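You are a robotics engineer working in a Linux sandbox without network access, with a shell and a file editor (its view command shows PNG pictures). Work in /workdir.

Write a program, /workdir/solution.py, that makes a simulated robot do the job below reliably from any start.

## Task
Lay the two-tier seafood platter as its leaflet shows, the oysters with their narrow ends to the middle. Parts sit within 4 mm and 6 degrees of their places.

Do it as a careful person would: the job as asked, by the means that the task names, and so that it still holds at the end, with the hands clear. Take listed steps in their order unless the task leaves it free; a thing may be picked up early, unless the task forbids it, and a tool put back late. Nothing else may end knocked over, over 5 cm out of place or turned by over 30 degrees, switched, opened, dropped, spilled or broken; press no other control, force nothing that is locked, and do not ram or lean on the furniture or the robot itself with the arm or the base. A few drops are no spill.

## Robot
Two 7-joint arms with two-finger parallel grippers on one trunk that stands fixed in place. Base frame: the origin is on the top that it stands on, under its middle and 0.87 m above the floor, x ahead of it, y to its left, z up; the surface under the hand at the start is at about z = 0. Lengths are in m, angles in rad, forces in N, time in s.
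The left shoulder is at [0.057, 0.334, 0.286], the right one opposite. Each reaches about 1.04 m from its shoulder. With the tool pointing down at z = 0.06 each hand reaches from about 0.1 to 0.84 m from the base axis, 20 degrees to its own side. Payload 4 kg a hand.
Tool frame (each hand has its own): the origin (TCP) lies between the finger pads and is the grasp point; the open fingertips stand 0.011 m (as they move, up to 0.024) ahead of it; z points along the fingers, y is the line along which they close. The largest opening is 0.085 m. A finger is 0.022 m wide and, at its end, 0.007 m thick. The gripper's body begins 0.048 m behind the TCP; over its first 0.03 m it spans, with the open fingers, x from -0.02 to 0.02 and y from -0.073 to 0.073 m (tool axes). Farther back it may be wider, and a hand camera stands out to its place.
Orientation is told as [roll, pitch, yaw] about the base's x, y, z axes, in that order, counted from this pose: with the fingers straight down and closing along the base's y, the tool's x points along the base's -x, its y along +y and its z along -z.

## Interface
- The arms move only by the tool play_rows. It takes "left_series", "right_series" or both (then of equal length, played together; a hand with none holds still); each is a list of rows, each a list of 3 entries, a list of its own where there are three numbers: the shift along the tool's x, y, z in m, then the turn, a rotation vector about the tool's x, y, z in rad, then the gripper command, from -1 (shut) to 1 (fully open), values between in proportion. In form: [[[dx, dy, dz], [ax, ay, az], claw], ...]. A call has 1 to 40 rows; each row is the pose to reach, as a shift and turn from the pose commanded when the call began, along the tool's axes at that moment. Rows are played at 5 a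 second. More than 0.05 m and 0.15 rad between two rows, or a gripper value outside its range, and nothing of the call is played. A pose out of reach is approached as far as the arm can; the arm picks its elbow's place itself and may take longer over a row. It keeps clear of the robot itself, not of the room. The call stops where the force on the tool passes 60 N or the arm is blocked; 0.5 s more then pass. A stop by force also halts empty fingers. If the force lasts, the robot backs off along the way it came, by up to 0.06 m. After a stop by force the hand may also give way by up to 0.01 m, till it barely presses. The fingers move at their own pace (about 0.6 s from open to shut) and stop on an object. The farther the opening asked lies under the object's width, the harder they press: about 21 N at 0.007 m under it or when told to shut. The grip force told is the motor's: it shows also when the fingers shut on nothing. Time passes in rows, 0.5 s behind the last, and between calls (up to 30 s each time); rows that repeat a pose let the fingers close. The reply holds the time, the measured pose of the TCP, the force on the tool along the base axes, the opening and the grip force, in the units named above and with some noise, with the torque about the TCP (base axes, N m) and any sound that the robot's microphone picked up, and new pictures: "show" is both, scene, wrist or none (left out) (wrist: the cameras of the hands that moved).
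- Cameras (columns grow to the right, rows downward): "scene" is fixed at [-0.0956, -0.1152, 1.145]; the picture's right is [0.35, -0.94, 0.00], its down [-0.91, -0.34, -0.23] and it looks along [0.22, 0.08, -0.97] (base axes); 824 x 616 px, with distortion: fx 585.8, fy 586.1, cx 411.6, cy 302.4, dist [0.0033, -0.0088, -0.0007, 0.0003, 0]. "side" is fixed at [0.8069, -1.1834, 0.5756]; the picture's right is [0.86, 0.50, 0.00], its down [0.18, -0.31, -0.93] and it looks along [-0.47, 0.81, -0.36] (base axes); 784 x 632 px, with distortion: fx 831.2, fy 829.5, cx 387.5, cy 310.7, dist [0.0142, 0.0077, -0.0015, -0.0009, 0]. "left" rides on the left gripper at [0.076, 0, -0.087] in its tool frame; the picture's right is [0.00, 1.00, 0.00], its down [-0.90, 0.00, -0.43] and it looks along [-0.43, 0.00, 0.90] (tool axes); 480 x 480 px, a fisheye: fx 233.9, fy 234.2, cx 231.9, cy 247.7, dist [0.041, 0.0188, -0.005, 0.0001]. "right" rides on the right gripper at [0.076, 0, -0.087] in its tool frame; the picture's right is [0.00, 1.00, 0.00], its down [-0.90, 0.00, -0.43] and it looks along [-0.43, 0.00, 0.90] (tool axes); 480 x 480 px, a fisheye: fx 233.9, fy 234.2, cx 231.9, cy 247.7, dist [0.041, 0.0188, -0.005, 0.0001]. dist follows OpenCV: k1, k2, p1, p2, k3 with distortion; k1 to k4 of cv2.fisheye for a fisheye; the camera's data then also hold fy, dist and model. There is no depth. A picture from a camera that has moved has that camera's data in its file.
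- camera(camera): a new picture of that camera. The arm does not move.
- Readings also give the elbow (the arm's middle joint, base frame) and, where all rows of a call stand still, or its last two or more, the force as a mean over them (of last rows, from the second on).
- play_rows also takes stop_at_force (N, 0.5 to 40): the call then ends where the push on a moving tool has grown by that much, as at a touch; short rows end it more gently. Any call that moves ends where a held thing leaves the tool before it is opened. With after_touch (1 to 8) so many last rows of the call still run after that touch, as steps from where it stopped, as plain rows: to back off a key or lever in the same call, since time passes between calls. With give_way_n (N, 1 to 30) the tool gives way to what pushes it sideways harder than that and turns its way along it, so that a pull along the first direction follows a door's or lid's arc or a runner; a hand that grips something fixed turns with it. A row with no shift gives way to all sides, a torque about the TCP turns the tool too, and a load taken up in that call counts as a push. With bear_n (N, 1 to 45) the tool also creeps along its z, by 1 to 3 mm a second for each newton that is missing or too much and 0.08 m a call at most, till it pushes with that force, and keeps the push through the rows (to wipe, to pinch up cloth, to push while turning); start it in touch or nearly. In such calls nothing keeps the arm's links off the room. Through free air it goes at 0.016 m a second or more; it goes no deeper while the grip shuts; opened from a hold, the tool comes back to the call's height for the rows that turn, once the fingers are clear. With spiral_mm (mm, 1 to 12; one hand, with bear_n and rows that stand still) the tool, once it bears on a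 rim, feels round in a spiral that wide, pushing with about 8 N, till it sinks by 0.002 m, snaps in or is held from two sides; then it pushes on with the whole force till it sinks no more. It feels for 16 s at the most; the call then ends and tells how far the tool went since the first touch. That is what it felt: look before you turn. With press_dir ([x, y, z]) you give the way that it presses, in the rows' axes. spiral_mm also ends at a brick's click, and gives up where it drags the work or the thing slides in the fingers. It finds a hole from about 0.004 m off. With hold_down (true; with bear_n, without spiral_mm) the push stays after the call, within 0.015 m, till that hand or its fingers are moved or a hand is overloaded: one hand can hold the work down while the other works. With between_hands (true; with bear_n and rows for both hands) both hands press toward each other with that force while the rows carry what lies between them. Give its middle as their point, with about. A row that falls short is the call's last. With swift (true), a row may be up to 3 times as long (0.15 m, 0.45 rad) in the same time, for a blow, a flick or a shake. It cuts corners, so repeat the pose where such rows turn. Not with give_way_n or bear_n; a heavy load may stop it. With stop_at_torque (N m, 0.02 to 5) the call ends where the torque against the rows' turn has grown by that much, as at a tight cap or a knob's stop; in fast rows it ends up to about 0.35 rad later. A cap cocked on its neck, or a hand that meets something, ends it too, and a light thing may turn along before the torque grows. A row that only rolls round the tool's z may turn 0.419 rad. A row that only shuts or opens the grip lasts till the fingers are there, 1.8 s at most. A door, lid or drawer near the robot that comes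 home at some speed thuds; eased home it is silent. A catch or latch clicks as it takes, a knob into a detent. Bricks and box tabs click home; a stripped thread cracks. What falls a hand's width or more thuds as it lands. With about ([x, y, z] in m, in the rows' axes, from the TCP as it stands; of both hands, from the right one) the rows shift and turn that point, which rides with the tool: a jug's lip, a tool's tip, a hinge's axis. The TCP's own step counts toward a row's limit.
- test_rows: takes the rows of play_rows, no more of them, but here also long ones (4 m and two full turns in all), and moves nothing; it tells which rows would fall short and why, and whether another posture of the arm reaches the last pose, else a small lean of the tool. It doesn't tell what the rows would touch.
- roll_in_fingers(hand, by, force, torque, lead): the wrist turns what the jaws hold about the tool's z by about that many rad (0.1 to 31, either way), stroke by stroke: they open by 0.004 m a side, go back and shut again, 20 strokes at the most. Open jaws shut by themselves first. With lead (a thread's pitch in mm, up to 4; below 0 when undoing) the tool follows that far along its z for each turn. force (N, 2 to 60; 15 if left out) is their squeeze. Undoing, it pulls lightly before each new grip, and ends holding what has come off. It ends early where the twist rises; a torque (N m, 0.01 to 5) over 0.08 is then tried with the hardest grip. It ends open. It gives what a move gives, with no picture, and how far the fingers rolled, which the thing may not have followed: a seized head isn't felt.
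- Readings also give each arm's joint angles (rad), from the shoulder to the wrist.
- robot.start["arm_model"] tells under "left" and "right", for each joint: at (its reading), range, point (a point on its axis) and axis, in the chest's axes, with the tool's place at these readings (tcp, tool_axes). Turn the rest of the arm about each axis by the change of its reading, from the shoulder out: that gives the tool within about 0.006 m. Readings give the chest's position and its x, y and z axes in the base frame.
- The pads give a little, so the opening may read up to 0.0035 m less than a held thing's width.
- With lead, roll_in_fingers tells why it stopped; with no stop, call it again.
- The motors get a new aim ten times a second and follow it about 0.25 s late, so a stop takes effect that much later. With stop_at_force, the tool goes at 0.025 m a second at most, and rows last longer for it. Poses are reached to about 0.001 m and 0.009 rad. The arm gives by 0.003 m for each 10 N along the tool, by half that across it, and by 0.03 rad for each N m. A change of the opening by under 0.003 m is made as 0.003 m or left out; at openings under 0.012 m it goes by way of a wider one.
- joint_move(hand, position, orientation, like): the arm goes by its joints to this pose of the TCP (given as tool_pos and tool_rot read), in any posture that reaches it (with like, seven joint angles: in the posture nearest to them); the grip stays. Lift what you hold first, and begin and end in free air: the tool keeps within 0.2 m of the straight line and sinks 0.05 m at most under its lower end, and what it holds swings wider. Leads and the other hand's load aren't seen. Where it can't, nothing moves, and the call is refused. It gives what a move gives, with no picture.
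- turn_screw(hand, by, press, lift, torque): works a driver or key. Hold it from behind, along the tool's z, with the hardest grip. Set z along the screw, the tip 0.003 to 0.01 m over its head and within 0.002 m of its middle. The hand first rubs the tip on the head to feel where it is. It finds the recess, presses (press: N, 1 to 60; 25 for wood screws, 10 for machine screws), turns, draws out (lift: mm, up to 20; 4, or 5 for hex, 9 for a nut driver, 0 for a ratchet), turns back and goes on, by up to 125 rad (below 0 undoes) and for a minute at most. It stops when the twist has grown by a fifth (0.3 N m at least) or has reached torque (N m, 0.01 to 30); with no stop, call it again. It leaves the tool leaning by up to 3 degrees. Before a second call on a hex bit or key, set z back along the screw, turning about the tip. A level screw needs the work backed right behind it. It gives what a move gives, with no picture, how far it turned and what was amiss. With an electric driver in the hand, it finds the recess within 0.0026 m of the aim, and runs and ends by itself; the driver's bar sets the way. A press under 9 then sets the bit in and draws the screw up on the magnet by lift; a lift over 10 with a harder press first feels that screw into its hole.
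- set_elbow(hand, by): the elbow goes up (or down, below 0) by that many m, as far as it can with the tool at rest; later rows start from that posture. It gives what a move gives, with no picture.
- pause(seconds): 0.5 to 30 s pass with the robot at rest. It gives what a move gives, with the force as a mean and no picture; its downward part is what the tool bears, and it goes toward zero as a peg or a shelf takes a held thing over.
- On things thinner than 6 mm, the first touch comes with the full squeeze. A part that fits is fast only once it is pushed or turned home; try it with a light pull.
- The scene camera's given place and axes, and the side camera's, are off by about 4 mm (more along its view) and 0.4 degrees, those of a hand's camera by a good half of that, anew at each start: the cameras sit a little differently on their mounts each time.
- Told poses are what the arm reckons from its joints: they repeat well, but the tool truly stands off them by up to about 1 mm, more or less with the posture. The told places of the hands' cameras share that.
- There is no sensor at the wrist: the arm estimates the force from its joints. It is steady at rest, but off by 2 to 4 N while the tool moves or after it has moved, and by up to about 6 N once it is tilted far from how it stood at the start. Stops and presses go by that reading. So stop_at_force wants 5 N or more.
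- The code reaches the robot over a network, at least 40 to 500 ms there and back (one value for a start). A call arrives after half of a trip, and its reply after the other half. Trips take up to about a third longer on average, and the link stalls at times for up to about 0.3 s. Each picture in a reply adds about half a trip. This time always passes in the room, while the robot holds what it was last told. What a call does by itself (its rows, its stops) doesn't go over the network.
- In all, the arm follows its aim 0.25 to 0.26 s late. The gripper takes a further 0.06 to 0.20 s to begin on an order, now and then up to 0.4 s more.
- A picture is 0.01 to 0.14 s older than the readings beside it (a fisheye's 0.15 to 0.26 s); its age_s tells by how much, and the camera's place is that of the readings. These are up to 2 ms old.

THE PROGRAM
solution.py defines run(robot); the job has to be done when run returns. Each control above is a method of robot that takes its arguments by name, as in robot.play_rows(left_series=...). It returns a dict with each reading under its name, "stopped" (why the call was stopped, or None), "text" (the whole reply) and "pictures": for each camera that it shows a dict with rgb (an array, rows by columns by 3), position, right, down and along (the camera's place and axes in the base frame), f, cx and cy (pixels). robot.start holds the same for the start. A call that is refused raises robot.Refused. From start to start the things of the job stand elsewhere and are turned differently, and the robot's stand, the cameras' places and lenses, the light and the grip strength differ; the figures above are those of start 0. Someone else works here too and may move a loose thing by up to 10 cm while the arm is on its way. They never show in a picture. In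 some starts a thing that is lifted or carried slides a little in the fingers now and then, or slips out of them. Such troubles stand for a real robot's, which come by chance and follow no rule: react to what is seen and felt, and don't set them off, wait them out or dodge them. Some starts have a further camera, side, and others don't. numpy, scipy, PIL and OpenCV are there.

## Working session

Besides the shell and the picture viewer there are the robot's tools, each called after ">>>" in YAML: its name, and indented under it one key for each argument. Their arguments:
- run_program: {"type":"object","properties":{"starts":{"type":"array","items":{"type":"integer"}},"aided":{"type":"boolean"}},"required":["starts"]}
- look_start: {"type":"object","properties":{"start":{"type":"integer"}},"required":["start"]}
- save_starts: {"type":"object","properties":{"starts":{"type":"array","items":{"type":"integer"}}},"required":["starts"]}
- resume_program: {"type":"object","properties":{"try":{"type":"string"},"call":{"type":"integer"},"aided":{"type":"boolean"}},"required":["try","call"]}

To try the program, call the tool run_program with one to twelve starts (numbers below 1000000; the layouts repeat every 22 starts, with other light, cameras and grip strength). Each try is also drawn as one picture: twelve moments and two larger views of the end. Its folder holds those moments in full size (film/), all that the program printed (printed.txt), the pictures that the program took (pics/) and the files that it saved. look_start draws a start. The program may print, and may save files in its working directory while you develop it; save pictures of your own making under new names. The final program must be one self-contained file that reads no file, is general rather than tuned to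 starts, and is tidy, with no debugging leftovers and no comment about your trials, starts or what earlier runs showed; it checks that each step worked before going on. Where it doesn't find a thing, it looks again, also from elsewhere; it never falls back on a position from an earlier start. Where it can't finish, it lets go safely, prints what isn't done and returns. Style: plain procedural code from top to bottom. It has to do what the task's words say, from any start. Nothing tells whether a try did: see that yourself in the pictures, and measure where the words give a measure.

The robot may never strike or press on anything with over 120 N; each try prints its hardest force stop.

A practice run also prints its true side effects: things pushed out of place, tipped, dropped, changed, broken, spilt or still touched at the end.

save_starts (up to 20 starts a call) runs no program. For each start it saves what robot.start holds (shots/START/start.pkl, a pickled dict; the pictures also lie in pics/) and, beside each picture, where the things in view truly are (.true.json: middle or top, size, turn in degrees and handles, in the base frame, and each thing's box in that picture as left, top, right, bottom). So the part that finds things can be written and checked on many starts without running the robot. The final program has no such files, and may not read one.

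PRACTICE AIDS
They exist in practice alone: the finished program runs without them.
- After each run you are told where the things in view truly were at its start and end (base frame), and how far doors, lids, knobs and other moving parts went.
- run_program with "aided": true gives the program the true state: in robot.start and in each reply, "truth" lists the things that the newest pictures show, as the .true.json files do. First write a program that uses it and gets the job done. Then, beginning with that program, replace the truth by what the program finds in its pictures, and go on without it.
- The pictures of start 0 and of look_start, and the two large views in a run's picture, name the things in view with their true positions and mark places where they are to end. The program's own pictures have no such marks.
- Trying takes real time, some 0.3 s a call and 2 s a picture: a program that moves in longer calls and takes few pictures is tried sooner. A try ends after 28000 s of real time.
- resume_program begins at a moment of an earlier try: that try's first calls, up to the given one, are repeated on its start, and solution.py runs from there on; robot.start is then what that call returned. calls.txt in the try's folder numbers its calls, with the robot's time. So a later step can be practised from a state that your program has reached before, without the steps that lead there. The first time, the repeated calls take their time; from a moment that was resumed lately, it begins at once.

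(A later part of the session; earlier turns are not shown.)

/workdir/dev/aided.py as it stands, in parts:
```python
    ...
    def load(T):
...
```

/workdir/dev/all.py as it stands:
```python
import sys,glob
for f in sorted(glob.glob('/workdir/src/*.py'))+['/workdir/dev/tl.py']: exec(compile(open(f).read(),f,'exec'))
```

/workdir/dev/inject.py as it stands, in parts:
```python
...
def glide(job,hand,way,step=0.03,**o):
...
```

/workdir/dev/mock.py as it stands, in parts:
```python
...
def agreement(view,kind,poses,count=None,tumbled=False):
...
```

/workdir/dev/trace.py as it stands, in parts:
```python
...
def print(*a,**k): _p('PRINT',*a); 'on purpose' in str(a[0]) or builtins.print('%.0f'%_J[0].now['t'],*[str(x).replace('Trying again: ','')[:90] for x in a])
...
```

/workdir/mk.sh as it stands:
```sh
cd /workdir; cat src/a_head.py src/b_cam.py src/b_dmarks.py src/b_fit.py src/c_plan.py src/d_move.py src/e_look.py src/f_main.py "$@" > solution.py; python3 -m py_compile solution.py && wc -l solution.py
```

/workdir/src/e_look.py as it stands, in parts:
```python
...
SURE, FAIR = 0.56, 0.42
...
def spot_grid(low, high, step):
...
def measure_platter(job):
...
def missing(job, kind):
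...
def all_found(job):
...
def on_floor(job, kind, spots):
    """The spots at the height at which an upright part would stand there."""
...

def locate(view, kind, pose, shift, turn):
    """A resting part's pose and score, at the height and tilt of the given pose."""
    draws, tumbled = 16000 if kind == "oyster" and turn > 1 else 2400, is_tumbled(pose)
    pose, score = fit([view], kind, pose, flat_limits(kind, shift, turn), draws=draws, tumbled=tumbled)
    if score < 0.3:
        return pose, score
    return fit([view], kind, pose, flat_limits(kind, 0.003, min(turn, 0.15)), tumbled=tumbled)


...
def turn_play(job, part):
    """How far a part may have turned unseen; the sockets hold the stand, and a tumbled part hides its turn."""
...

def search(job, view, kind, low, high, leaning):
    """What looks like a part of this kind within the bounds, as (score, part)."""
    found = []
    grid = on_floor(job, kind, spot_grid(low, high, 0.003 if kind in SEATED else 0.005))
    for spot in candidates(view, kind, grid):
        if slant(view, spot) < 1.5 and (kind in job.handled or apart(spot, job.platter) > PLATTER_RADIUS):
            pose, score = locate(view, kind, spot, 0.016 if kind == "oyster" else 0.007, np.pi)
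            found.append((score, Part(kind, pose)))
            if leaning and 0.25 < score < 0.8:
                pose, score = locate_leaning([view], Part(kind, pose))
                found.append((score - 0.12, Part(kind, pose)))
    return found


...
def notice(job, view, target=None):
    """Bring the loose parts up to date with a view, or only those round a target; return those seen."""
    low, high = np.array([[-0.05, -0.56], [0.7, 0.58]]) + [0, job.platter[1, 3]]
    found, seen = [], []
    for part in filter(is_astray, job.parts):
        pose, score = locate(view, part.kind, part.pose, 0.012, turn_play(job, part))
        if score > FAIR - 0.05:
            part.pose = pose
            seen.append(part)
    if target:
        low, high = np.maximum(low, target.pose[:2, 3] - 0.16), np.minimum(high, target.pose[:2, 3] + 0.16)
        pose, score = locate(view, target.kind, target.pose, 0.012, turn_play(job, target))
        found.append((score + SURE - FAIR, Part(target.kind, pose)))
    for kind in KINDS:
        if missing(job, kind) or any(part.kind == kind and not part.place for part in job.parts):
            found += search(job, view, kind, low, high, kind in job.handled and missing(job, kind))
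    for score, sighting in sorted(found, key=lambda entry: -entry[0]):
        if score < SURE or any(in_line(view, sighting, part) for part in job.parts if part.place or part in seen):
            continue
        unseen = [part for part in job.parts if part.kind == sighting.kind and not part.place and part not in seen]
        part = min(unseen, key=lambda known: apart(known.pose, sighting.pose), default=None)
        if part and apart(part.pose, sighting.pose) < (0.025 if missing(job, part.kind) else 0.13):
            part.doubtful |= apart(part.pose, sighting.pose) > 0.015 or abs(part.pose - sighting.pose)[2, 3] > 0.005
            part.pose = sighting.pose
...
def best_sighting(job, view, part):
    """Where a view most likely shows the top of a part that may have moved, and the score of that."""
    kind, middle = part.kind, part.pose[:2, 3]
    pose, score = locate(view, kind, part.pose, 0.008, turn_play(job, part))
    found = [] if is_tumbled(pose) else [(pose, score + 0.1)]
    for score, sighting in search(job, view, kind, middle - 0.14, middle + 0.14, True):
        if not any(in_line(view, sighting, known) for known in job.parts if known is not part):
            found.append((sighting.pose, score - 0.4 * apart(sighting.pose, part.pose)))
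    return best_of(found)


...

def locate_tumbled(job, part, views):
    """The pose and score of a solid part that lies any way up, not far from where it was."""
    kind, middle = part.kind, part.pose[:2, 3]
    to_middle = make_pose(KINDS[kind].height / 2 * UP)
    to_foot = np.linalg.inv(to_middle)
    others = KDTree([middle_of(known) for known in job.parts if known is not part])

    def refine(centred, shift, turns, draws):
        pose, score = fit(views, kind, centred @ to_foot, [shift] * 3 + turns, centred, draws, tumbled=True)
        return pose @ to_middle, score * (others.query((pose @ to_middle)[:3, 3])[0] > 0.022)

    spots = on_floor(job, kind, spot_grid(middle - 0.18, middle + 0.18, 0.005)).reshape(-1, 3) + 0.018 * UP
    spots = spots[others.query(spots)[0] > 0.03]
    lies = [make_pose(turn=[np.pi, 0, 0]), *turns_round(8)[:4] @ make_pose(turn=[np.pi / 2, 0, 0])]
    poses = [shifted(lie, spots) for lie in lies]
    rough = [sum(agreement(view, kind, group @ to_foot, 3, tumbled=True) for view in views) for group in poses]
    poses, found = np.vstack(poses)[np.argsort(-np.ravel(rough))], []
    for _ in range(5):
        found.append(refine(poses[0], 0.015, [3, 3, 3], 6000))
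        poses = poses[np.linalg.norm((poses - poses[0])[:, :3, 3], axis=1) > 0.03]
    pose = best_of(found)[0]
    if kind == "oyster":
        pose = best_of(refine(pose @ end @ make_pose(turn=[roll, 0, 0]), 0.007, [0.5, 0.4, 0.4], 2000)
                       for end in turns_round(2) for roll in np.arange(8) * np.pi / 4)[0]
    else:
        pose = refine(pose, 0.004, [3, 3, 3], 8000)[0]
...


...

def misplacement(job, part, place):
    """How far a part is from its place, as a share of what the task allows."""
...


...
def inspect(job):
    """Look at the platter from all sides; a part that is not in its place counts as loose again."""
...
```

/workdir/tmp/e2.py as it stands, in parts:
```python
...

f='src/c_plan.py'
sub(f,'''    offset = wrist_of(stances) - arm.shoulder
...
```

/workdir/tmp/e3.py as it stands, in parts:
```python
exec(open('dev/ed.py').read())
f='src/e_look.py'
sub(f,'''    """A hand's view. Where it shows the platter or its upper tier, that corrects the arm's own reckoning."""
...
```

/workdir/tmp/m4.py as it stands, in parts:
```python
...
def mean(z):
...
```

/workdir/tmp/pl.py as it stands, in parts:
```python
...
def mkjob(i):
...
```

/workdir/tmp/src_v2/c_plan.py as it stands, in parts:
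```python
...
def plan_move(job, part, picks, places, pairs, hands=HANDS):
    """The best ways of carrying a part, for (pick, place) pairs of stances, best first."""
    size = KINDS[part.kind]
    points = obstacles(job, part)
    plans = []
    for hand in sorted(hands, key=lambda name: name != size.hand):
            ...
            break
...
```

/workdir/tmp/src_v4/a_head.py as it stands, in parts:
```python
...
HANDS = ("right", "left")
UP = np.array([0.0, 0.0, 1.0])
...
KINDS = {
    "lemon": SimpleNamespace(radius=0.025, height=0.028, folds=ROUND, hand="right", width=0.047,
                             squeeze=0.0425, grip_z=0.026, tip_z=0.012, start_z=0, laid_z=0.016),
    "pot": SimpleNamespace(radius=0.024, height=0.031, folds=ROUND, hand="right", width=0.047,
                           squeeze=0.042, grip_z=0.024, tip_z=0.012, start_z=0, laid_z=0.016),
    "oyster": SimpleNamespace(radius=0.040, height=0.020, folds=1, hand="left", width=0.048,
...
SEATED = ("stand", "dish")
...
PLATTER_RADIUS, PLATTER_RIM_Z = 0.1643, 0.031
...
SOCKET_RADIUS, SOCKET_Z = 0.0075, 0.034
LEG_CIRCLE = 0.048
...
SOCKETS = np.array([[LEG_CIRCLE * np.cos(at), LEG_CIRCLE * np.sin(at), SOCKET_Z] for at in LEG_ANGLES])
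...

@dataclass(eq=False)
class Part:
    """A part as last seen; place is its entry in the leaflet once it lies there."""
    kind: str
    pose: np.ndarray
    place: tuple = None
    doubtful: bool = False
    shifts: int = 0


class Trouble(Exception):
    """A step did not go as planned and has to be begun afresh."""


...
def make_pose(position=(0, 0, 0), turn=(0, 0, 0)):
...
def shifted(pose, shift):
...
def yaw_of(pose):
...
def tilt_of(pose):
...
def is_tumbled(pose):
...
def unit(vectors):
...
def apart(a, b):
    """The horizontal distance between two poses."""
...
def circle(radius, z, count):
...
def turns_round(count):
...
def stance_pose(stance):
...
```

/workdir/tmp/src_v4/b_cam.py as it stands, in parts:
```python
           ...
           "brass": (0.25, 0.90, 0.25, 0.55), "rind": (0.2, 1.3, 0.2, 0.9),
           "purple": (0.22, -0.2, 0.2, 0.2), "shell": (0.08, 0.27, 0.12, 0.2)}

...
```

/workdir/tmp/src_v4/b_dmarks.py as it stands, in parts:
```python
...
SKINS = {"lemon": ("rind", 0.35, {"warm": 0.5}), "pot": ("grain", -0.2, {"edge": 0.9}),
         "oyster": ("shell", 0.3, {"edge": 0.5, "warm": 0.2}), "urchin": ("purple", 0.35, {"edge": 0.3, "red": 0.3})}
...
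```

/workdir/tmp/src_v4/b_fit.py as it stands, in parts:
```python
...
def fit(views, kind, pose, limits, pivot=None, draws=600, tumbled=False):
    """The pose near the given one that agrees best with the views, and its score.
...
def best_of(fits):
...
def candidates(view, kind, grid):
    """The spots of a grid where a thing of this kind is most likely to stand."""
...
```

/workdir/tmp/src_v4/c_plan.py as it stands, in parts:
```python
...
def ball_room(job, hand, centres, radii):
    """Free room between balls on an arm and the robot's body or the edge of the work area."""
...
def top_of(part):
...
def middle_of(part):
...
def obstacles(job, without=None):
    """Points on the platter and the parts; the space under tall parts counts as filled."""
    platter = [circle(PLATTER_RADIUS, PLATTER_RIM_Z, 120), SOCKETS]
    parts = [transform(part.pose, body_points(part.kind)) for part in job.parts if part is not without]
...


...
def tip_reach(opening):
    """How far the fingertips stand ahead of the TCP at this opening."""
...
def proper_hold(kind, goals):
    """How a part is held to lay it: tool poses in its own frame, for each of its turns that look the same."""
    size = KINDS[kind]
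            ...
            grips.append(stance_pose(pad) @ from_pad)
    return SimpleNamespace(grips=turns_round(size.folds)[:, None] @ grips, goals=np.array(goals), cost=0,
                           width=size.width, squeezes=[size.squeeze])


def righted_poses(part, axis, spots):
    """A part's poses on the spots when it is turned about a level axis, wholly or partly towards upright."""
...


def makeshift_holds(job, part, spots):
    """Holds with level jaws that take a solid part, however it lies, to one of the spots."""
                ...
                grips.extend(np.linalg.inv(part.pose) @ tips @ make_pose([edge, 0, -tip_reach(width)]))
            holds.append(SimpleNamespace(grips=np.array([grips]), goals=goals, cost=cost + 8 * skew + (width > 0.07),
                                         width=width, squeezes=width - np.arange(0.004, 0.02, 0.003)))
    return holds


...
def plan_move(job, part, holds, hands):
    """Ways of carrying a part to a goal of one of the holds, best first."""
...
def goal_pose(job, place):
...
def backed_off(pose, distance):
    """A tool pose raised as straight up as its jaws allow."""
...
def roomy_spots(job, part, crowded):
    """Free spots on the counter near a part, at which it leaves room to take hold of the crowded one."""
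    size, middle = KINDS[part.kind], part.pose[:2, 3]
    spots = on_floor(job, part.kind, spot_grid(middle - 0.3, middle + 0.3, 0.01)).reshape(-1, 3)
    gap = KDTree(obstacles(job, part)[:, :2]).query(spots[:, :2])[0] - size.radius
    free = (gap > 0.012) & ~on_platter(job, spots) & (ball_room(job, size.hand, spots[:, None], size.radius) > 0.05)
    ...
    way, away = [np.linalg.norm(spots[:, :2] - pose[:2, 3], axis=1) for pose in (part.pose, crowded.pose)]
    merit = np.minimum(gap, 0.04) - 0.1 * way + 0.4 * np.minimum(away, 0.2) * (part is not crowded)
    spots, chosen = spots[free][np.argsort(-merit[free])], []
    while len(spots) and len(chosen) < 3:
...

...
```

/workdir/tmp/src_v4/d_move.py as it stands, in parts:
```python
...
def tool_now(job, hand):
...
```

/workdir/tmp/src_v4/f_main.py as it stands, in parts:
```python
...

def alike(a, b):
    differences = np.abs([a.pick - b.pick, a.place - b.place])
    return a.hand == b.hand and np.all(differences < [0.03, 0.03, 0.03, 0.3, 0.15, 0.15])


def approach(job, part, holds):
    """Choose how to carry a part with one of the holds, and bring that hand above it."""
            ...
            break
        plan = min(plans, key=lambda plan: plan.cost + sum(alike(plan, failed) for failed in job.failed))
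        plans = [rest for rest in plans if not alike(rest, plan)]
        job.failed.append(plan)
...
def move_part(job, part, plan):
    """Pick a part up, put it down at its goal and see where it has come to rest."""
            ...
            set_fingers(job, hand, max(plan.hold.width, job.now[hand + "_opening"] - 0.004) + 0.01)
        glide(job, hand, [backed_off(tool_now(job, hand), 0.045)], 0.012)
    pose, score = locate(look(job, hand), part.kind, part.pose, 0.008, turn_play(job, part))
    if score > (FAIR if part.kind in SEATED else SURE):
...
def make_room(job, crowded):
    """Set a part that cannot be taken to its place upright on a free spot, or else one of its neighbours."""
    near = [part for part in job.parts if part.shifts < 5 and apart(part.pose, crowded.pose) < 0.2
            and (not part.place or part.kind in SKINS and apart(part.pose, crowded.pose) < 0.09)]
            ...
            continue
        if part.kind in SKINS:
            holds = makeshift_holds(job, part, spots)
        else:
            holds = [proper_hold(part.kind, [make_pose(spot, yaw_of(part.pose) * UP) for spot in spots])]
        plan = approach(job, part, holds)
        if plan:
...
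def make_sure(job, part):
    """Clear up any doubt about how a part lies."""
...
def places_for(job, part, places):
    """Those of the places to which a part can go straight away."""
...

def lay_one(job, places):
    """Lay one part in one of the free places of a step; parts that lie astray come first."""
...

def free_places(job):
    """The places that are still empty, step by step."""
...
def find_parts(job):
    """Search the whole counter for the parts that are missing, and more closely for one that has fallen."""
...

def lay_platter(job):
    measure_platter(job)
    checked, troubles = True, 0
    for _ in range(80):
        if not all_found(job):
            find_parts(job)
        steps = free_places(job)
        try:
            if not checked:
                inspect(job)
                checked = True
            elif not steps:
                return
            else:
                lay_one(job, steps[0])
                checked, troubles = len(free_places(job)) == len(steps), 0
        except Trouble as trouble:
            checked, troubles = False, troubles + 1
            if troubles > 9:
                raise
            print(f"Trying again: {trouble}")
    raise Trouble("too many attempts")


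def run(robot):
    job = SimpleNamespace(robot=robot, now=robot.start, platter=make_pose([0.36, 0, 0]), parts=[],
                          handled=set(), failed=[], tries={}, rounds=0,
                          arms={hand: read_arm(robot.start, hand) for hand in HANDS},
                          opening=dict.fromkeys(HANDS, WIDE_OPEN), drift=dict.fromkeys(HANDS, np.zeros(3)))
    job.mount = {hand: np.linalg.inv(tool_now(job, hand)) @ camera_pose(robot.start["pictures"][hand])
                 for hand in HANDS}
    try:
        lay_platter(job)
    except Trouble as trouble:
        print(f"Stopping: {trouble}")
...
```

```bash
cd /workdir; cat dev/ed.py; cat > tmp/e1.py <<'E'
import sys; sys.path.insert(0,'/workdir/dev')
exec(open('/workdir/dev/ed.py').read())
E
python3 - <<'E'
import re
def rd(f): return open('/workdir/src/'+f).read()
def wr(f,s): open('/workdir/src/'+f,'w').write(s)
def sub(f,a,b):
    s=rd(f); assert s.count(a)==1,(f,a,s.count(a)); wr(f,s.replace(a,b))
def cut(f,a,b,new):
    s=rd(f); i=s.index(a); j=s.index(b,i); wr(f,s[:i]+new+s[j:])
sub('b_cam.py','"shell": (0.08, 0.27, 0.12, 0.2)','"shell": (0.045, 0.14, 0.09, 0.1)')
f='e_look.py'
sub(f,'''def search(job, view, kind, low, high, leaning):
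    """What looks like a part of this kind within the bounds, as (score, part)."""
    found = []
    grid = on_floor(job, kind, spot_grid(low, high, 0.003 if kind in SEATED else 0.005))
    for spot in candidates(view, kind, grid):
''','''def search(job, view, kind, near, reach, leaning):
    """What looks like a part of this kind within reach of a pose, as (score, part)."""
    found = []
    for spot in candidates(view, kind, spots_round(job, kind, near, reach, 0.003 if kind in SEATED else 0.005)):
''')
sub(f,'''def locate(view, kind, pose, shift, turn):''','''def spots_round(job, kind, pose, reach, step):
    """A grid of spots for a part to stand on, round a pose and within the work area."""
    low, high = np.array([[-0.05, -0.56], [0.7, 0.58]]) + [0, job.middle[1]]
    bounds = np.clip(np.clip(pose[:2, 3], low, high) + [[-reach], [reach]], low, high)
    return on_floor(job, kind, spot_grid(*bounds, step))


def locate(view, kind, pose, shift, turn):''')
sub(f,'''    low, high = np.array([[-0.05, -0.56], [0.7, 0.58]]) + [0, job.platter[1, 3]]
    found, seen''','''    near, reach = (target.pose, 0.16) if target else (job.platter, 1)
    found, seen''')
sub(f,'''        low, high = np.maximum(low, target.pose[:2, 3] - 0.16), np.minimum(high, target.pose[:2, 3] + 0.16)
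''','')
sub(f,'search(job, view, kind, low, high, kind in','search(job, view, kind, near, reach, kind in')
sub(f,'''        if score > FAIR - 0.05:
            part.pose = pose
            seen.append(part)
''','''        if score > FAIR - 0.05:
            part.pose = pose
        if score > (0.27 if is_tumbled(pose) else FAIR - 0.05):
            seen.append(part)
''')
sub(f,'''    kind, middle = part.kind, part.pose[:2, 3]
    pose, score = locate(view, kind, part.pose, 0.008, turn_play(job, part))''','''    pose, score = locate(view, part.kind, part.pose, 0.008, turn_play(job, part))''')
sub(f,'search(job, view, kind, middle - 0.14, middle + 0.14, True)','search(job, view, part.kind, part.pose, 0.14, True)')
cut(f,'def locate_tumbled','def misplacement','''def tumbled_candidates(job, part, views):
    """Rough poses at which the views may show a part that has fallen over, perhaps on top of another."""
    kind, size = part.kind, KINDS[part.kind]
    spots = spots_round(job, kind, part.pose, 0.18, 0.005).reshape(-1, 3)
    spots = spots[ball_room(job, size.hand, spots[:, None], 0.02) > 0]
    for known in job.parts:
        if known is not part and known.kind in SKINS:
            over = np.linalg.norm((spots - middle_of(known))[:, :2], axis=1) < 0.025
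            spots[over, 2] = top_of(known)[2] - 0.004
            spots = spots[~over] if known.kind == kind else spots
    if kind == "stand":
        lies = turns_round(36) @ make_pose(0.045 * UP, [1.43, 0, 0])
    else:
        lies = [make_pose(0.018 * UP, [np.pi, 0, 0]), *turns_round(8)[:4] @ make_pose(0.018 * UP, [np.pi / 2, 0, 0])]
    groups = [shifted(lie @ make_pose(-size.height / 2 * UP), spots) for lie in lies]
    count = 4 if kind == "stand" else 3
    rough = np.array([sum(agreement(view, kind, poses, count, tumbled=True) for view in views) for poses in groups])
    for _ in range(5):
        lie, spot = np.unravel_index(np.argmax(rough), rough.shape)
        rough[:, np.linalg.norm(spots - spots[spot], axis=1) < 0.03] = -np.inf
        yield groups[lie][spot]


def locate_tumbled(job, part, views, guesses):
    """The pose and score of a part that lies any way up, at one of the guesses or not far from where it was."""
    kind, to_middle = part.kind, make_pose(KINDS[part.kind].height / 2 * UP)
    others = KDTree([middle_of(known) for known in job.parts if known is not part])

    def refine(pose, shift, turns, draws):
        pose, score = fit(views, kind, pose, [shift] * 3 + turns, pose @ to_middle, draws, tumbled=True)
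        return pose, score * (others.query(middle_of(Part(kind, pose)))[0] > 0.019)

    turns = [0.4, 0.4, 0.8] if kind == "stand" else [3, 3, 3]
    rough = best_of(refine(pose, 0.015, turns, 6000) for pose in tumbled_candidates(job, part, views))[0]
    ends, rolls = {"oyster": (2, 8), "stand": (1, 1)}.get(kind, (1, 2))
    for end in turns_round(ends):
        for roll in np.arange(rolls) * 2 * np.pi / rolls:
            guesses = guesses + [rough @ to_middle @ end @ make_pose(turn=[roll, 0, 0]) @ np.linalg.inv(to_middle)]
    pose = best_of(refine(guess, 0.007, [0.5, 0.4, 0.5], 2000) for guess in guesses)[0]
    return refine(pose, 0.003, [0.4, 0.4, 0.6], 1500)


def examine(job, part):
    """Find from several sides how a part lies that may have moved or tumbled; tell whether it was found."""
    views, sightings = [], []
    for view in views_round(job, part.pose):
        views.append(view)
        pose, score = best_sighting(job, view, part)
        if score > FAIR + 0.05:
            sightings.append((pose, view))
        if len(sightings) == 3:
            break
    pose, score = locate_by_top(job, part, sightings) if len(sightings) > 1 else (part.pose, 0)
    if part.kind != "dish" and len(views) > 1 and (score < SURE or is_tumbled(pose)):
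        other_pose, other_score = locate_tumbled(job, part, views, [pose])
        if other_score > (FAIR if is_tumbled(pose) else score + 0.07):
            pose, score = other_pose, other_score
    if score > FAIR:
        part.pose, part.doubtful = pose, False
    return score > FAIR


''')
f='c_plan.py'
sub(f,'platter = [circle(PLATTER_RADIUS, PLATTER_RIM_Z, 120), SOCKETS]','platter = [circle(PLATTER_RADIUS, PLATTER_RIM_Z, 120), *SOCKETS[:, None] + circle(SOCKET_RADIUS, 0, 6)]')
sub(f,'''    size, middle = KINDS[part.kind], part.pose[:2, 3]
    spots = on_floor(job, part.kind, spot_grid(middle - 0.3, middle + 0.3, 0.01)).reshape(-1, 3)
''','''    size = KINDS[part.kind]
    spots = spots_round(job, part.kind, part.pose, 0.3, 0.01).reshape(-1, 3)
''')
E
cat > tmp/t9.py <<'E'
exec(open('/workdir/tmp/pl.py').read().split("if __name__")[0])
D=list(pickle.load(open(f'tmp/{sys.argv[1]}.pkl','rb')).items()); R={}
_lt=locate_tumbled
def locate_tumbled(*a):
    r=_lt(*a); S.append('T%.2f'%r[1]); return r
_lb=locate_by_top
def locate_by_top(*a):
    r=_lb(*a); S.append('top%d:%.2f'%(len(a[2]),r[1])); return r
for i in map(int,sys.argv[2:]):
    if i>=len(D): break
    k,sel=D[i]; S=[]
    views=[dv(p) for p in sel]; h=KINDS[k[1]].height/2; t0=time.time(); p=sel[0]
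    job=mkjob(int(k[0].split('start')[1])%22); job.platter=p['platter']; job.parts=[Part(*x) for x in p['parts']]; job.handled={k[1]}
    job.parts=[q for q in job.parts if not(q.kind==k[1] and np.linalg.norm(middle_of(q)-k[2])<0.02)]
    if not missing(job,k[1]):
        tr=[t['centre'] for p in sel for t in p['truth']] if p['truth'] else [[.327,.475,0.014]]
        c=[q for q in job.parts if q.kind==k[1] and not q.place and KDTree(tr).query(middle_of(q))[0]>0.006 and np.linalg.norm(q.pose[:2,3]-k[2][:2])<0.25]
        if c: job.parts.remove(min(c,key=lambda q:np.linalg.norm(q.pose[:2,3]-k[2][:2])))
    part=Part(k[1],make_pose(on_floor(job,k[1],np.array(k[2])+[0.043,-0.036,0]))); job.parts.append(part)
    views_round=lambda *a:views
    ok=examine(job,part); P=part.pose; t1=time.time()
    pickle.dump((k,job.platter,[(q.kind,q.pose,q.place) for q in job.parts],ok),open(f'tmp/case_{sys.argv[1]}_{i}.pkl','wb'))
    print(i,k[1],'true',k[3],k[4],ok,*S,'fit %.0f %.0f'%(np.degrees(tilt_of(P)),np.degrees(yaw_of(P))),((P[:3]@[0,0,h,1]-k[2])*1000).round(),'%.0fs'%(t1-t0),flush=True)
E
export OMP_NUM_THREADS=1; python3 tmp/t9.py odd6 21 1 3 4 25 26 32 31 > tmp/o1 2>&1 & python3 tmp/t9.py odd6 16 17 19 14 7 5 27 10 18; wait; cat tmp/o1
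```

```text
def sub(f,a,b):
    s=open(f).read(); assert s.count(a)==1,(f,a,s.count(a)); open(f,'w').write(s.replace(a,b))
def cut(f,a,b,new):
    s=open(f).read(); i=s.index(a); j=s.index(b,i) if b else len(s); open(f,'w').write(s[:i]+new+s[j:])
16 urchin true 78 -121.0 True top2:0.72 T0.70 fit 76 49 [ 1.  0. -1.] 13s
17 urchin true 78 -121.0 True T0.68 fit 77 49 [ 2.  0. -2.] 11s
19 urchin true 78 -98.0 True T0.68 fit 74 89 [-0. -1. -2.] 13s
14 urchin true 180 113.0 True T0.67 fit 151 36 [2. 0. 2.] 9s
7 pot true 91 158.0 True T0.55 fit 93 -22 [-0.  1.  1.] 9s
5 lemon true 80 -140.0 True T0.71 fit 81 37 [0. 0. 0.] 12s
27 lemon true 180 157.0 True T0.77 fit 174 14 [-0.  1.  1.] 10s
10 urchin true 180 -13.0 True T0.72 fit 175 -25 [0. 0. 1.] 9s
18 urchin true 180 48.0 True T0.71 fit 173 6 [-0. -2. -0.] 11s
21 oyster true 73 -16.0 True T0.49 fit 75 -15 [ 3. -1.  0.] 30s
1 oyster true 64 -26.0 True T0.75 fit 62 -26 [ 0.  1. -1.] 33s
3 stand true 85 -109.0 False T0.24 fit 0 0 [ 43. -36.   3.] 15s
4 stand true 85 -109.0 True T0.78 fit 85 71 [ 0. -1. -0.] 16s
25 stand true 80 3.0 True T0.59 fit 80 3 [-1.  0.  0.] 17s
26 stand true 80 3.0 True T0.68 fit 80 4 [-0.  0.  0.] 16s
32 urchin true 180 163 True T0.63 fit 172 -28 [-0. -0. -0.] 8s
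31 oyster true 0 -48.0 True top3:0.73 fit 0 -48 [ 1.  0. -1.] 5s
```

```bash
cd /workdir; cat > tmp/t10.py <<'E'
exec(open('/workdir/tmp/pl.py').read().split("if __name__")[0])
D=list(pickle.load(open(f'tmp/odd6.pkl','rb')).items())
for i in map(int,sys.argv[1:]):
    k,sel=D[i]; views=[dv(p) for p in sel]; p=sel[0]
    job=mkjob(int(k[0].split('start')[1])%22); job.platter=p['platter']; job.parts=[Part(*x) for x in p['parts'] if x[0]!='stand']
    for off in ([0.043,-0.036,0],[0.0215,0.0135,0]):
      part=Part(k[1],make_pose(on_floor(job,k[1],np.array(k[2])+off)))
      print(i,job.platter[:2,3],job.middle)
      for P in tumbled_candidates(job,part,views):
        Q,s=fit(views,'stand',P,[0.015]*3+[0.4,0.4,0.8],P@make_pose(0.05*UP),6000)
        print('  ',((P[:3]@[0,0,.05,1]-k[2])*1000).round(),P[:3,2],'%.2f'%np.mean([agreement(v,'stand',P[None],4) for v in views]),'-> %.2f'%s)
E
export OMP_NUM_THREADS=1; python3 tmp/t10.py 3 4 > tmp/o1 2>&1 & python3 tmp/t10.py 25 26; wait; cat tmp/o1
```

```text
25 [0.366 0.061] [0.366 0.061 0.   ]
   [ 3. -1.  1.] [ 0.   -0.99  0.14] 0.18 -> 0.59
   [78. 34.  1.] [-0.93  -0.339  0.14 ] 0.16 -> 0.24
   [158.  54.  17.] [ 0.172 -0.975  0.14 ] 0.15 -> 0.17
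   [  3. -96.   1.] [0.   0.99 0.14] 0.14 -> 0.19
   [173. -51.   1.] [-0.172  0.975  0.14 ] 0.14 -> 0.21
25 [0.366 0.061] [0.366 0.061 0.   ]
   [ 2. -1.  1.] [ 0.   -0.99  0.14] 0.18 -> 0.59
   [87. 14.  1.] [-0.975 -0.172  0.14 ] 0.17 -> 0.26
   [167. -46.   1.] [-0.99  0.    0.14] 0.15 -> 0.22
   [157.  54.  17.] [ 0.172 -0.975  0.14 ] 0.15 -> 0.17
   [  2. -96.   1.] [0.   0.99 0.14] 0.14 -> 0.18
26 [0.366 0.061] [0.366 0.061 0.   ]
   [ 3. -1.  1.] [ 0.   -0.99  0.14] 0.23 -> 0.68
   [-87.  -6.   1.] [ 0.99 -0.    0.14] 0.20 -> 0.24
   [ 13. 134.  17.] [-0.857 -0.495  0.14 ] 0.17 -> 0.25
   [-42.  39.   1.] [0.636 0.758 0.14 ] 0.16 -> 0.25
   [-62.  64.   1.] [0.758 0.636 0.14 ] 0.15 -> 0.19
26 [0.366 0.061] [0.366 0.061 0.   ]
   [ 2. -1.  1.] [ 0.   -0.99  0.14] 0.23 -> 0.68
   [-88.   4.   1.] [ 0.99 -0.    0.14] 0.18 -> 0.25
   [ 12. 144.  17.] [-0.857 -0.495  0.14 ] 0.18 -> 0.25
   [-43.  39.   1.] [0.636 0.758 0.14 ] 0.16 -> 0.25
   [-63.  64.   1.] [0.758 0.636 0.14 ] 0.15 -> 0.19
3 [0.386 0.057] [0.386 0.057 0.   ]
   [-2. 19. -2.] [-0.339 -0.93   0.14 ] 0.21 -> 0.24
   [13. 54. -2.] [0.   0.99 0.14] 0.19 -> 0.21
   [68. 59. -2.] [-0.172  0.975  0.14 ] 0.19 -> 0.18
   [-52.  64.  -2.] [0.339 0.93  0.14 ] 0.18 -> 0.23
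   [23. 84. -2.] [-0.339 -0.93   0.14 ] 0.18 -> 0.20
3 [0.386 0.057] [0.386 0.057 0.   ]
   [ 2.  4. -2.] [ 0.93  -0.339  0.14 ] 0.20 -> 0.69
   [22. 54. -2.] [0.   0.99 0.14] 0.19 -> 0.23
   [-78.  79.  -2.] [0.495 0.857 0.14 ] 0.19 -> 0.23
   [87. 59. -2.] [-0.495  0.857  0.14 ] 0.18 -> 0.19
   [-48.  64.  -2.] [0.339 0.93  0.14 ] 0.18 -> 0.23
4 [0.386 0.057] [0.386 0.057 0.   ]
   [ 3.  4. -2.] [ 0.93  -0.339  0.14 ] 0.22 -> 0.78
   [168. 124.  -2.] [ 0.975 -0.172  0.14 ] 0.20 -> 0.40
   [78. 54. -2.] [-0.172  0.975  0.14 ] 0.19 -> 0.18
   [43. 59. -2.] [-0.172  0.975  0.14 ] 0.19 -> 0.17
   [ -57. -181.   -2.] [ 0.   -0.99  0.14] 0.18 -> 0.31
4 [0.386 0.057] [0.386 0.057 0.   ]
   [162. 139.  -2.] [ 0.99 -0.    0.14] 0.28 -> 0.33
   [162. 184.  -2.] [ 0.99 -0.    0.14] 0.28 -> 0.33
   [ 2. -1. -2.] [ 0.93  -0.339  0.14 ] 0.21 -> 0.78
   [162. 109.  -2.] [ 0.99 -0.    0.14] 0.21 -> 0.28
   [77. 54. -2.] [-0.172  0.975  0.14 ] 0.19 -> 0.17
```

```bash
cd /workdir; python3 - <<'E'
exec(open('/workdir/dev/ed.py').read())
f='/workdir/src/e_look.py'
sub(f,'''    for _ in range(5):
        lie, spot''','''    for _ in range(15 if kind == "stand" else 5):
        lie, spot''')
E
cat > tmp/t11.py <<'E'
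exec(open('/workdir/tmp/pl.py').read().split("if __name__")[0])
import re
d=sys.argv[1]; a,b=map(float,sys.argv[2:4]); L=raw(d); grp=[]
for line in open(f'runs/{d}/out.txt'):
    m=re.search(r'view_of #(\d+) \w+ (\w+)',line)
    if m: grp=grp+[int(m[1])] if m[2]=='examine' else []
    m=re.search(r'([\d.]+) examine False (\w+) \(([-\d.]+),([-\d.]+)',line)
    if ' examine ' in line and not m and 'view_of' not in line: grp=[]
    if m and grp:
        sel=[L[n] for n in grp]; grp=[]
        if not a<float(m[1])<b: continue
        views=[dv(p) for p in sel]; p=sel[0]
        job=mkjob(int(d.split('start')[1])%22); job.platter=p['platter']; job.parts=[Part(*x) for x in p['parts']]; out=[]
        for kind in sys.argv[4:]:
            part=Part(kind,make_pose([float(m[3])/1000,float(m[4])/1000,0]))
            P,s=locate_tumbled(job,part,views,[part.pose]); out.append(f'{kind} {s:.2f}'+(str(((middle_of(Part(kind,P))-job.middle)*1000).round()) if s>0.38 else ''))
        print(d,m[1],len(views),*out,flush=True)
E
export OMP_NUM_THREADS=1; timeout 560 python3 tmp/t11.py 015_start100 2000 2500 oyster pot urchin > tmp/o1 2>&1 & timeout 560 python3 tmp/t11.py 015_start106 900 1900 oyster pot lemon; wait; cat tmp/o1
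```

```text
015_start106 928.2 6 oyster 0.38 pot 0.40[-67. -93.  60.] lemon 0.22
015_start106 1297.0 4 oyster 0.25 pot 0.25 lemon 0.11
015_start106 1488.4 6 oyster 0.31 pot 0.35 lemon 0.25
015_start100 2060.8 5 oyster 0.38[-91. -82.  53.] pot 0.37 urchin 0.56[-115.   51.   49.]
015_start100 2144.1 6 oyster 0.30 pot 0.22 urchin 0.11
015_start100 2206.6 6 oyster 0.32 pot 0.24 urchin 0.18
015_start100 2250.5 4 oyster 0.34 pot 0.42[-75. -82.  55.] urchin 0.23
015_start100 2344.6 6 oyster 0.28 pot 0.25 urchin 0.19
015_start100 2407.4 6 oyster 0.32 pot 0.20 urchin 0.18
015_start100 2448.3 4 oyster 0.28 pot 0.31 urchin 0.19
```

```bash
cd /workdir; python3 - <<'E'
exec(open('/workdir/dev/ed.py').read())
f='/workdir/src/e_look.py'
sub(f,'if other_score > (FAIR if is_tumbled(pose) else score + 0.07):','if other_score > FAIR + 0.04 and (is_tumbled(pose) or other_score > score + 0.07):')
f='/workdir/src/a_head.py'
sub(f,'''class Trouble(Exception):''','''@dataclass
class Hold:
    """A way to hold a part: tool poses in its frame, a row for each of its turns that look the same."""
    grips: np.ndarray
    goals: list
    width: float
    squeezes: list
    cost: float = 0
    undercut: float = 0


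class Trouble(Exception):''')
f='/workdir/src/c_plan.py'
sub(f,'''    """How a part is held to lay it: tool poses in its own frame, for each of its turns that look the same."""''','''    """The hold with which an upright part is laid at one of the goals."""''')
sub(f,'''    return SimpleNamespace(grips=turns_round(size.folds)[:, None] @ grips, goals=np.array(goals), cost=0,
                           width=size.width, squeezes=[size.squeeze])
''','''    return Hold(turns_round(size.folds)[:, None] @ grips, goals, size.width, [size.squeeze])


def leg_hold(goals):
    """The hold across two legs, leaning clear of the ring, with which a fallen stand is set up again."""
    pads = [[LEG_CIRCLE * np.sqrt(0.5), 0, 0.06, yaw, lean * np.cos(yaw), 0]
            for yaw in (0, np.pi) for lean in np.radians([35, 45, 55])]
    width = LEG_CIRCLE * np.sqrt(2) + 0.005
    grips = stance_pose(pads) @ make_pose((0.012 - tip_reach(width)) * UP)
    return Hold(turns_round(4)[:, None] @ grips, goals, width, [width - 0.006], undercut=0.035)
''')
sub(f,'''            holds.append(SimpleNamespace(grips=np.array([grips]), goals=goals, cost=cost + 8 * skew + (width > 0.07),
                                         width=width, squeezes=width - np.arange(0.004, 0.02, 0.003)))
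''','''            squeezes = list(width - np.arange(0.004, 0.02, 0.003))
            holds.append(Hold(np.array([grips]), goals, width, squeezes, cost + 8 * skew + (width > 0.07)))
''')
sub(f,'''    merit = np.minimum(gap, 0.04) - 0.1 * way + 0.4 * np.minimum(away, 0.2) * (part is not crowded)
''','''    outreach = KDTree([arm.shoulder[:2] for arm in job.arms.values()]).query(spots[:, :2])[0]
    merit = np.minimum(gap, 0.04) + 0.3 * np.minimum(outreach, 0.28) - 0.1 * way
    merit += 0.4 * np.minimum(away, 0.2) * (part is not crowded)
''')
f='/workdir/src/f_main.py'
sub(f,'''def alike(a, b):
    differences = np.abs([a.pick - b.pick, a.place - b.place])
    return a.hand == b.hand and np.all(differences < [0.03, 0.03, 0.03, 0.3, 0.15, 0.15])
''','''def likeness(a, b):
    """How many of their two ends, the pick and the place, two plans have in common."""
    differences = np.abs([a.pick - b.pick, a.place - b.place])
    return (a.hand == b.hand) * np.all(differences < [0.03, 0.03, 0.03, 0.3, 0.15, 0.15], 1).sum()
''')
sub(f,'plan.cost + sum(alike(plan, failed) for','plan.cost + sum(likeness(plan, failed) for')
sub(f,'if not alike(rest, plan)]','if likeness(rest, plan) < 2]')
sub(f,'''        glide(job, hand, [backed_off(tool_now(job, hand), 0.045)], 0.012)
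''','''        clear = tool_now(job, hand) @ make_pose(-plan.hold.undercut * UP)
        glide(job, hand, [clear, backed_off(clear, 0.045)], 0.012)
''')
sub(f,'''        if part.kind in SKINS:
            holds = makeshift_holds(job, part, spots)
        else:
            holds = [proper_hold(part.kind, [make_pose(spot, yaw_of(part.pose) * UP) for spot in spots])]
''','''        goals = [make_pose(spot, yaw_of(part.pose) * UP) for spot in spots]
        if part.kind in SKINS:
            holds = makeshift_holds(job, part, spots)
        elif part.kind == "stand" and is_tumbled(part.pose):
            holds = [leg_hold(goals)]
        else:
            holds = [proper_hold(part.kind, goals)]
''')
sub(f,'part.shifts < 5','part.shifts < 7')
cut(f,'def lay_one','def free_places','''def is_near_enough(job, part, place):
    """Whether a part lies well within what the task allows; the margin shrinks with each try at that place."""
    return misplacement(job, part, place) < min(0.5 + 0.1 * job.tries.count(place), 0.75)


def strays(job):
    return sorted(filter(is_astray, job.parts), key=lambda part: -middle_of(part)[2])


def parts_due(job, places):
    """The parts to take up next: those that lie astray, or else those that belong in the places."""
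    due = [part for part in job.parts if not part.place and part.kind in [place[0] for place in places]]
    due.sort(key=lambda part: apart(part.pose, make_pose(job.arms[KINDS[part.kind].hand].shoulder)))
    return strays(job) or due


def lay_one(job, places):
    """Lay one part in one of the free places of a step, or make room for that."""
    for part in parts_due(job, places):
        fitting = places_for(job, part, places)
        if any(is_near_enough(job, part, place) for place in fitting):
            break
        goals = [goal_pose(job, place) for place in fitting]
        plan = goals and approach(job, part, [proper_hold(part.kind, goals)])
        if plan:
            move_part(job, part, plan)
            make_sure(job, part)
            break
    else:
        return make_room(job, parts_due(job, places)[0])
    place = min(fitting, key=lambda place: apart(goal_pose(job, place), part.pose))
    part.doubtful = not is_near_enough(job, part, place)
    job.tries.append(place)
    if part.doubtful:
        raise Trouble(f"the {part.kind} is not in its place yet")
    part.place = place
    job.failed.clear()


''')
cut(f,'def lay_platter','def run','''def lay_platter(job):
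    """Go through the leaflet, with a look at the whole platter after each step and after any trouble."""
    measure_platter(job)
    checked, troubles = True, 0
    for _ in range(150):
        steps = free_places(job)
        doubtful = [part for part in job.parts if part.doubtful]
        if not (all_found(job) or doubtful or strays(job)):
            find_parts(job)
            continue
        try:
            if not checked:
                inspect(job)
                checked = True
            elif doubtful:
                make_sure(job, doubtful[0])
            elif not steps:
                return
            elif not all_found(job) or troubles % 4 == 3:
                # A stray may hide a missing part, and a part that keeps failing may go better from elsewhere.
                make_room(job, parts_due(job, steps[0])[0])
                troubles = 0
            else:
                lay_one(job, steps[0])
                checked, troubles = len(free_places(job)) == len(steps), 0
        except Trouble as trouble:
            checked, troubles = False, troubles + 1
            if troubles > 12:
                raise
            print(f"Trying again: {trouble}")
    raise Trouble("too many attempts")


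''')
sub(f,'tries={}','tries=[]')
E
sed -i 's/tries={}/tries=[]/' tmp/pl.py; sh mk.sh
cat > tmp/t12.py <<'E'
exec(open('/workdir/tmp/pl.py').read().split("if __name__")[0])
for i in sys.argv[2:]:
    try: k,pl,parts,ok=pickle.load(open(f'tmp/case_{sys.argv[1]}_{i}.pkl','rb'))
    except OSError: continue
    if not ok: continue
    job=mkjob(int(k[0].split('start')[1])%22); job.platter=pl; job.parts=[Part(*x) for x in parts]; part=job.parts[-1]; t0=time.time()
    spots=roomy_spots(job,part,part); goals=[make_pose(s,yaw_of(part.pose)*UP) for s in spots]
    holds=makeshift_holds(job,part,spots) if part.kind in SKINS else [leg_hold(goals)]; plans=plan_move(job,part,holds,HANDS)
    print(i,k[1:4],np.array(spots)[:,:2].round(2).tolist(),'NONE' if not plans else (lambda q:f'{q.hand} w{q.hold.width*1000:.0f} hc{q.hold.cost:.1f} p{np.degrees(q.pick[4]):.0f}/{np.degrees(q.pick[5]):.0f}>{np.degrees(q.place[4]):.0f} tilt{np.degrees(tilt_of(q.goal)):.0f} cost {q.cost:.1f}')(plans[0]),'%.0fs'%(time.time()-t0),flush=True)
E
export OMP_NUM_THREADS=1; (python3 tmp/t9.py odd6 3; python3 tmp/t12.py odd6 21 1 3 4 25 26 32 31) > tmp/o1 2>&1 & python3 tmp/t12.py odd6 16 17 19 14 7 5 27 10 18; wait; cat tmp/o1
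```

```text
1662 solution.py
16 ('urchin', (0.264, 0.278, 0.027), 78) [[0.33, 0.28], [0.31, 0.21], [0.34, 0.35]] left w46 hc0.1 p15/-0>45 tilt46 cost 4.8 6s
17 ('urchin', (0.264, 0.278, 0.027), 78) [[0.34, 0.29], [0.32, 0.22], [0.35, 0.36]] left w46 hc0.6 p15/-0>45 tilt47 cost 5.4 5s
19 ('urchin', (0.199, 0.228, 0.027), 78) [[0.31, 0.2], [0.34, 0.29], [0.24, 0.17]] right w46 hc0.1 p-0/0>30 tilt44 cost 6.3 8s
14 ('urchin', (0.436, 0.136, 0.014), 180) [[0.32, 0.19], [0.45, 0.16], [0.44, 0.31]] left w46 hc1.0 p15/0>-45 tilt92 cost 11.4 3s
7 ('pot', (0.34, -0.003, 0.04), 91) [[0.4, 0.16], [0.3, 0.17], [0.22, 0.15]] right w55 hc1.4 p60/-0>-0 tilt54 cost 8.4 3s
5 ('lemon', (0.42, 0.028, 0.039), 80) [[0.43, -0.12], [0.36, -0.13], [0.29, -0.12]] right w50 hc0.5 p45/-0>-36 tilt0 cost 2.5 3s
27 ('lemon', (0.309, -0.403, 0.014), 180) [[0.32, -0.45], [0.26, -0.49], [0.26, -0.41]] right w50 hc0.2 p-30/-0>60 tilt84 cost 9.9 1s
10 ('urchin', (0.373, 0.254, 0.014), 180) [[0.37, 0.29], [0.44, 0.28], [0.41, 0.35]] left w46 hc0.8 p-45/-0>60 tilt75 cost 10.6 5s
18 ('urchin', (0.186, 0.298, 0.018), 180) [[0.31, 0.2], [0.34, 0.29], [0.34, 0.37]] left w46 hc1.1 p-45/-0>60 tilt73 cost 10.3 4s
3 stand true 85 -109.0 False T0.43 fit 0 0 [ 43. -36.   3.] 25s
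21 ('oyster', (0.41, 0.226, 0.02), 73) [[0.35, 0.31], [0.28, 0.3], [0.28, 0.51]] left w78 hc1.0 p30/-0>-30 tilt15 cost 3.5 1s
1 ('oyster', (0.414, 0.177, 0.026), 64) [[0.34, 0.3], [0.24, 0.13], [0.28, 0.07]] left w69 hc3.5 p60/0>-0 tilt21 cost 7.0 3s
4 ('stand', (0.367, -0.206, 0.047), 85) [[0.32, -0.19], [0.36, -0.25], [0.34, -0.32]] right w73 hc0.0 p39/-14>-45 tilt0 cost 3.9 0s
25 ('stand', (0.271, -0.138, 0.044), 80) [[0.28, -0.18], [0.21, -0.14], [0.34, -0.33]] NONE 0s
26 ('stand', (0.271, -0.138, 0.044), 80) [[0.28, -0.18], [0.21, -0.14], [0.34, -0.33]] NONE 0s
32 ('urchin', (0.259, -0.103, 0.05), 180) [[0.19, -0.02], [0.24, 0.03], [0.3, 0.07]] left w46 hc0.3 p0/0>-30 tilt142 cost 14.6 6s
31 ('oyster', (0.474, -0.056, 0.046), 0) [[0.18, 0.12], [0.25, 0.15], [0.23, -0.25]] left w47 hc0.0 p0/0>-0 tilt0 cost 0.3 3s
```

```bash
cd /workdir; python3 - <<'E'
exec(open('/workdir/dev/ed.py').read())
f='/workdir/src/e_look.py'
sub(f,'"stand": (1, 1)','"stand": (3, 1)')
f='/workdir/src/c_plan.py'
cut(f,'def leg_hold','def righted_poses','')
sub(f,'def makeshift_holds','''def leg_hold(part, spots):
    """The hold across two legs, leaning clear of the ring, that sets a fallen stand up or turns it round."""
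    goals = righted_poses(part, unit(np.cross(part.pose[:3, 2], UP)), spots)
    goals = [goal for goal in goals if not 0.05 < tilt_of(goal) < 1.2]
    pads = [[LEG_CIRCLE * np.sqrt(0.5), 0, 0.06, yaw, lean * np.cos(yaw), 0]
            for yaw in (0, np.pi) for lean in np.radians([35, 45, 55, 80])]
    width = LEG_CIRCLE * np.sqrt(2) + 0.005
    grips = stance_pose(pads) @ make_pose((0.012 - tip_reach(width)) * UP)
    return Hold(turns_round(4)[:, None] @ grips, goals, width, [width - 0.006], undercut=0.035)


def makeshift_holds''')
f='/workdir/src/f_main.py'
sub(f,'''        goals = [make_pose(spot, yaw_of(part.pose) * UP) for spot in spots]
''','')
sub(f,'[leg_hold(goals)]','[leg_hold(part, spots)]')
sub(f,'holds = [proper_hold(part.kind, goals)]','holds = [proper_hold(part.kind, [make_pose(spot, yaw_of(part.pose) * UP) for spot in spots])]')
E
sed -i 's/leg_hold(goals)/leg_hold(part,spots)/' tmp/t12.py; sh mk.sh
export OMP_NUM_THREADS=1; (python3 tmp/t9.py odd6 3; python3 tmp/t12.py odd6 3 4 25; python3 tmp/t9.py odd $(seq 0 33)) > tmp/o1 2>&1 & TRACE="trace" timeout 550 python3 dev/mock.py 0.06 0.003 5; wait; cat tmp/o1
```

```text
1663 solution.py
52 55 ** move stand [ 0.101 -0.046  0.   ]
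79 79 ** drop lemon [0.404 0.15  0.025] 0.8
85 the part has slipped out
154 156 ** move lemon [ 0.254 -0.299  0.   ]
172 things round the lemon have moved
187 187 ** move pot [ 0.215 -0.246  0.   ]
326 330 ** move urchin [0.46  0.255 0.004]
373 376 ** drop oyster [0.223 0.334 0.024] 3.141592653589793
387 the part has slipped out
426 the oyster is not where it was
862 864 ** drop oyster [0.225 0.279 0.012] 0.8
874 the part has slipped out
897 899 ** move oyster [0.196 0.27  0.012]
908 908 ** move stand [ 0.155 -0.081  0.   ]
913 the oyster is not where it was
1144 1144 ** drop oyster [0.237 0.094 0.019] 0.4
1149 the part has slipped out
1198 1203 ** drop oyster [0.336 0.305 0.004] 0.0
1208 the part has slipped out
1259 1259 ** drop oyster [0.229 0.097 0.019] 0.4
1265 the part has slipped out
1359 1359 ** move urchin [0.543 0.439 0.004]
1405 1407 ** drop oyster [0.444 0.09  0.036] 3.141592653589793
1407 1410 !! COLLISION left [ 0.449  0.091  0.042 -2.862  0.    -0.   ]
1416 the part has slipped out
1491 1493 ** move oyster [0.468 0.442 0.004]
1944 The platter is laid.
1944 == start 5 worst 0.00 calls 1045 pics 306 t 1944 cpu 150
3 stand true 85 -109.0 False T0.43 fit 0 0 [ 43. -36.   3.] 25s
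4 ('stand', (0.367, -0.206, 0.047), 85) [[0.32, -0.19], [0.36, -0.25], [0.34, -0.32]] right w73 hc0.0 p39/-14>-45 tilt0 cost 3.8 0s
25 ('stand', (0.271, -0.138, 0.044), 80) [[0.28, -0.18], [0.21, -0.14], [0.34, -0.33]] right w73 hc0.0 p0/-0>0 tilt80 cost 6.1 0s
0 lemon true 1 163.0 True top3:0.84 fit 1 -3 [-1.  0.  1.] 2s
1 lemon true 23 -23.0 True top3:0.79 fit 20 -5 [-0.  1. -1.] 2s
2 oyster true 2 -147.0 True top3:0.75 fit 2 -147 [ 0.  0. -2.] 5s
3 oyster true 24 -30.0 True top2:0.69 fit 25 -31 [-1.  1. -0.] 5s
4 oyster true 46 -22.0 True T0.64 fit 44 -23 [-1.  1. -1.] 17s
5 oyster true 0 -21.0 True top3:0.65 fit 1 -21 [-1. -0. -2.] 5s
6 lemon true 8 -16.0 False T0.29 fit 0 0 [ 43. -36.  -2.] 6s
7 urchin true 8 -143.0 True top2:0.97 fit 7 2 [ 0. -0.  0.] 1s
8 urchin true 33 -149.0 True top3:0.90 fit 34 -1 [ 0.  1. -0.] 2s
9 urchin true 180 -165.0 True T0.58 fit 174 137 [ 0. -1. -0.] 6s
10 urchin true 31 -85.0 True top3:0.92 fit 31 -13 [-0.  1. -1.] 2s
11 lemon true 11 15.0 True top2:0.82 fit 7 1 [0. 0. 1.] 1s
12 pot true 180 -27.0 True T0.56 fit 177 35 [-0.  1. -3.] 4s
13 oyster true 23 -30.0 True top2:0.81 fit 26 -30 [-1. -1.  1.] 7s
14 oyster true 23 5.0 True top2:0.81 fit 26 -30 [-24.  25.   9.] 5s
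15 oyster true 41 2.0 True T0.68 fit 42 2 [ 0.  1. -0.] 15s
16 oyster true 29 6.0 True top2:0.77 fit 31 6 [-1.  1.  1.] 4s
17 urchin true 29 -139.0 True top3:0.79 fit 29 8 [-1.  1. -0.] 2s
18 urchin true 180 -174.0 True top3:0.79 fit 29 9 [ 31. -28.   4.] 2s
19 lemon true 161 0.0 True T0.81 fit 163 16 [ 0. -0.  3.] 6s
20 lemon true 72 -179.0 True T0.76 fit 70 -118 [ 0. -0.  1.] 6s
21 lemon true 91 -109.0 True T0.82 fit 167 22 [108.  46.  -1.] 6s
22 pot true 0 -79.0 True top3:0.92 fit 1 -0 [-0.  0. -0.] 2s
23 lemon true 161 -5.0 True T0.82 fit 167 21 [ 1. -0.  3.] 6s
24 lemon true 13 160.0 True top3:0.66 fit 0 3 [ 4. -0. -3.] 2s
25 oyster true 17 -131.0 True top3:0.77 fit 18 -131 [1. 1. 0.] 4s
26 oyster true 12 78.0 True top3:0.77 fit 12 78 [-1. -0. -1.] 4s
27 oyster true 0 78.0 True top3:0.78 fit 1 78 [ 1. -1. -2.] 3s
28 lemon true 68 -48.0 True T0.78 fit 68 91 [0. 0. 0.] 6s
29 pot true 67 -69.0 True T0.74 fit 68 43 [-0.  0. -0.] 4s
30 lemon true 61 -64.0 True T0.75 fit 59 -134 [-1. -1.  2.] 6s
31 oyster true 0 125.0 True top3:0.75 fit 1 125 [ 0. -0. -2.] 5s
32 oyster true 65 -9.0 True T0.74 fit 65 -7 [ 0. -2.  1.] 14s
33 oyster true 66 -9.0 True T0.72 fit 66 -8 [-1. -1. -1.] 14s
```

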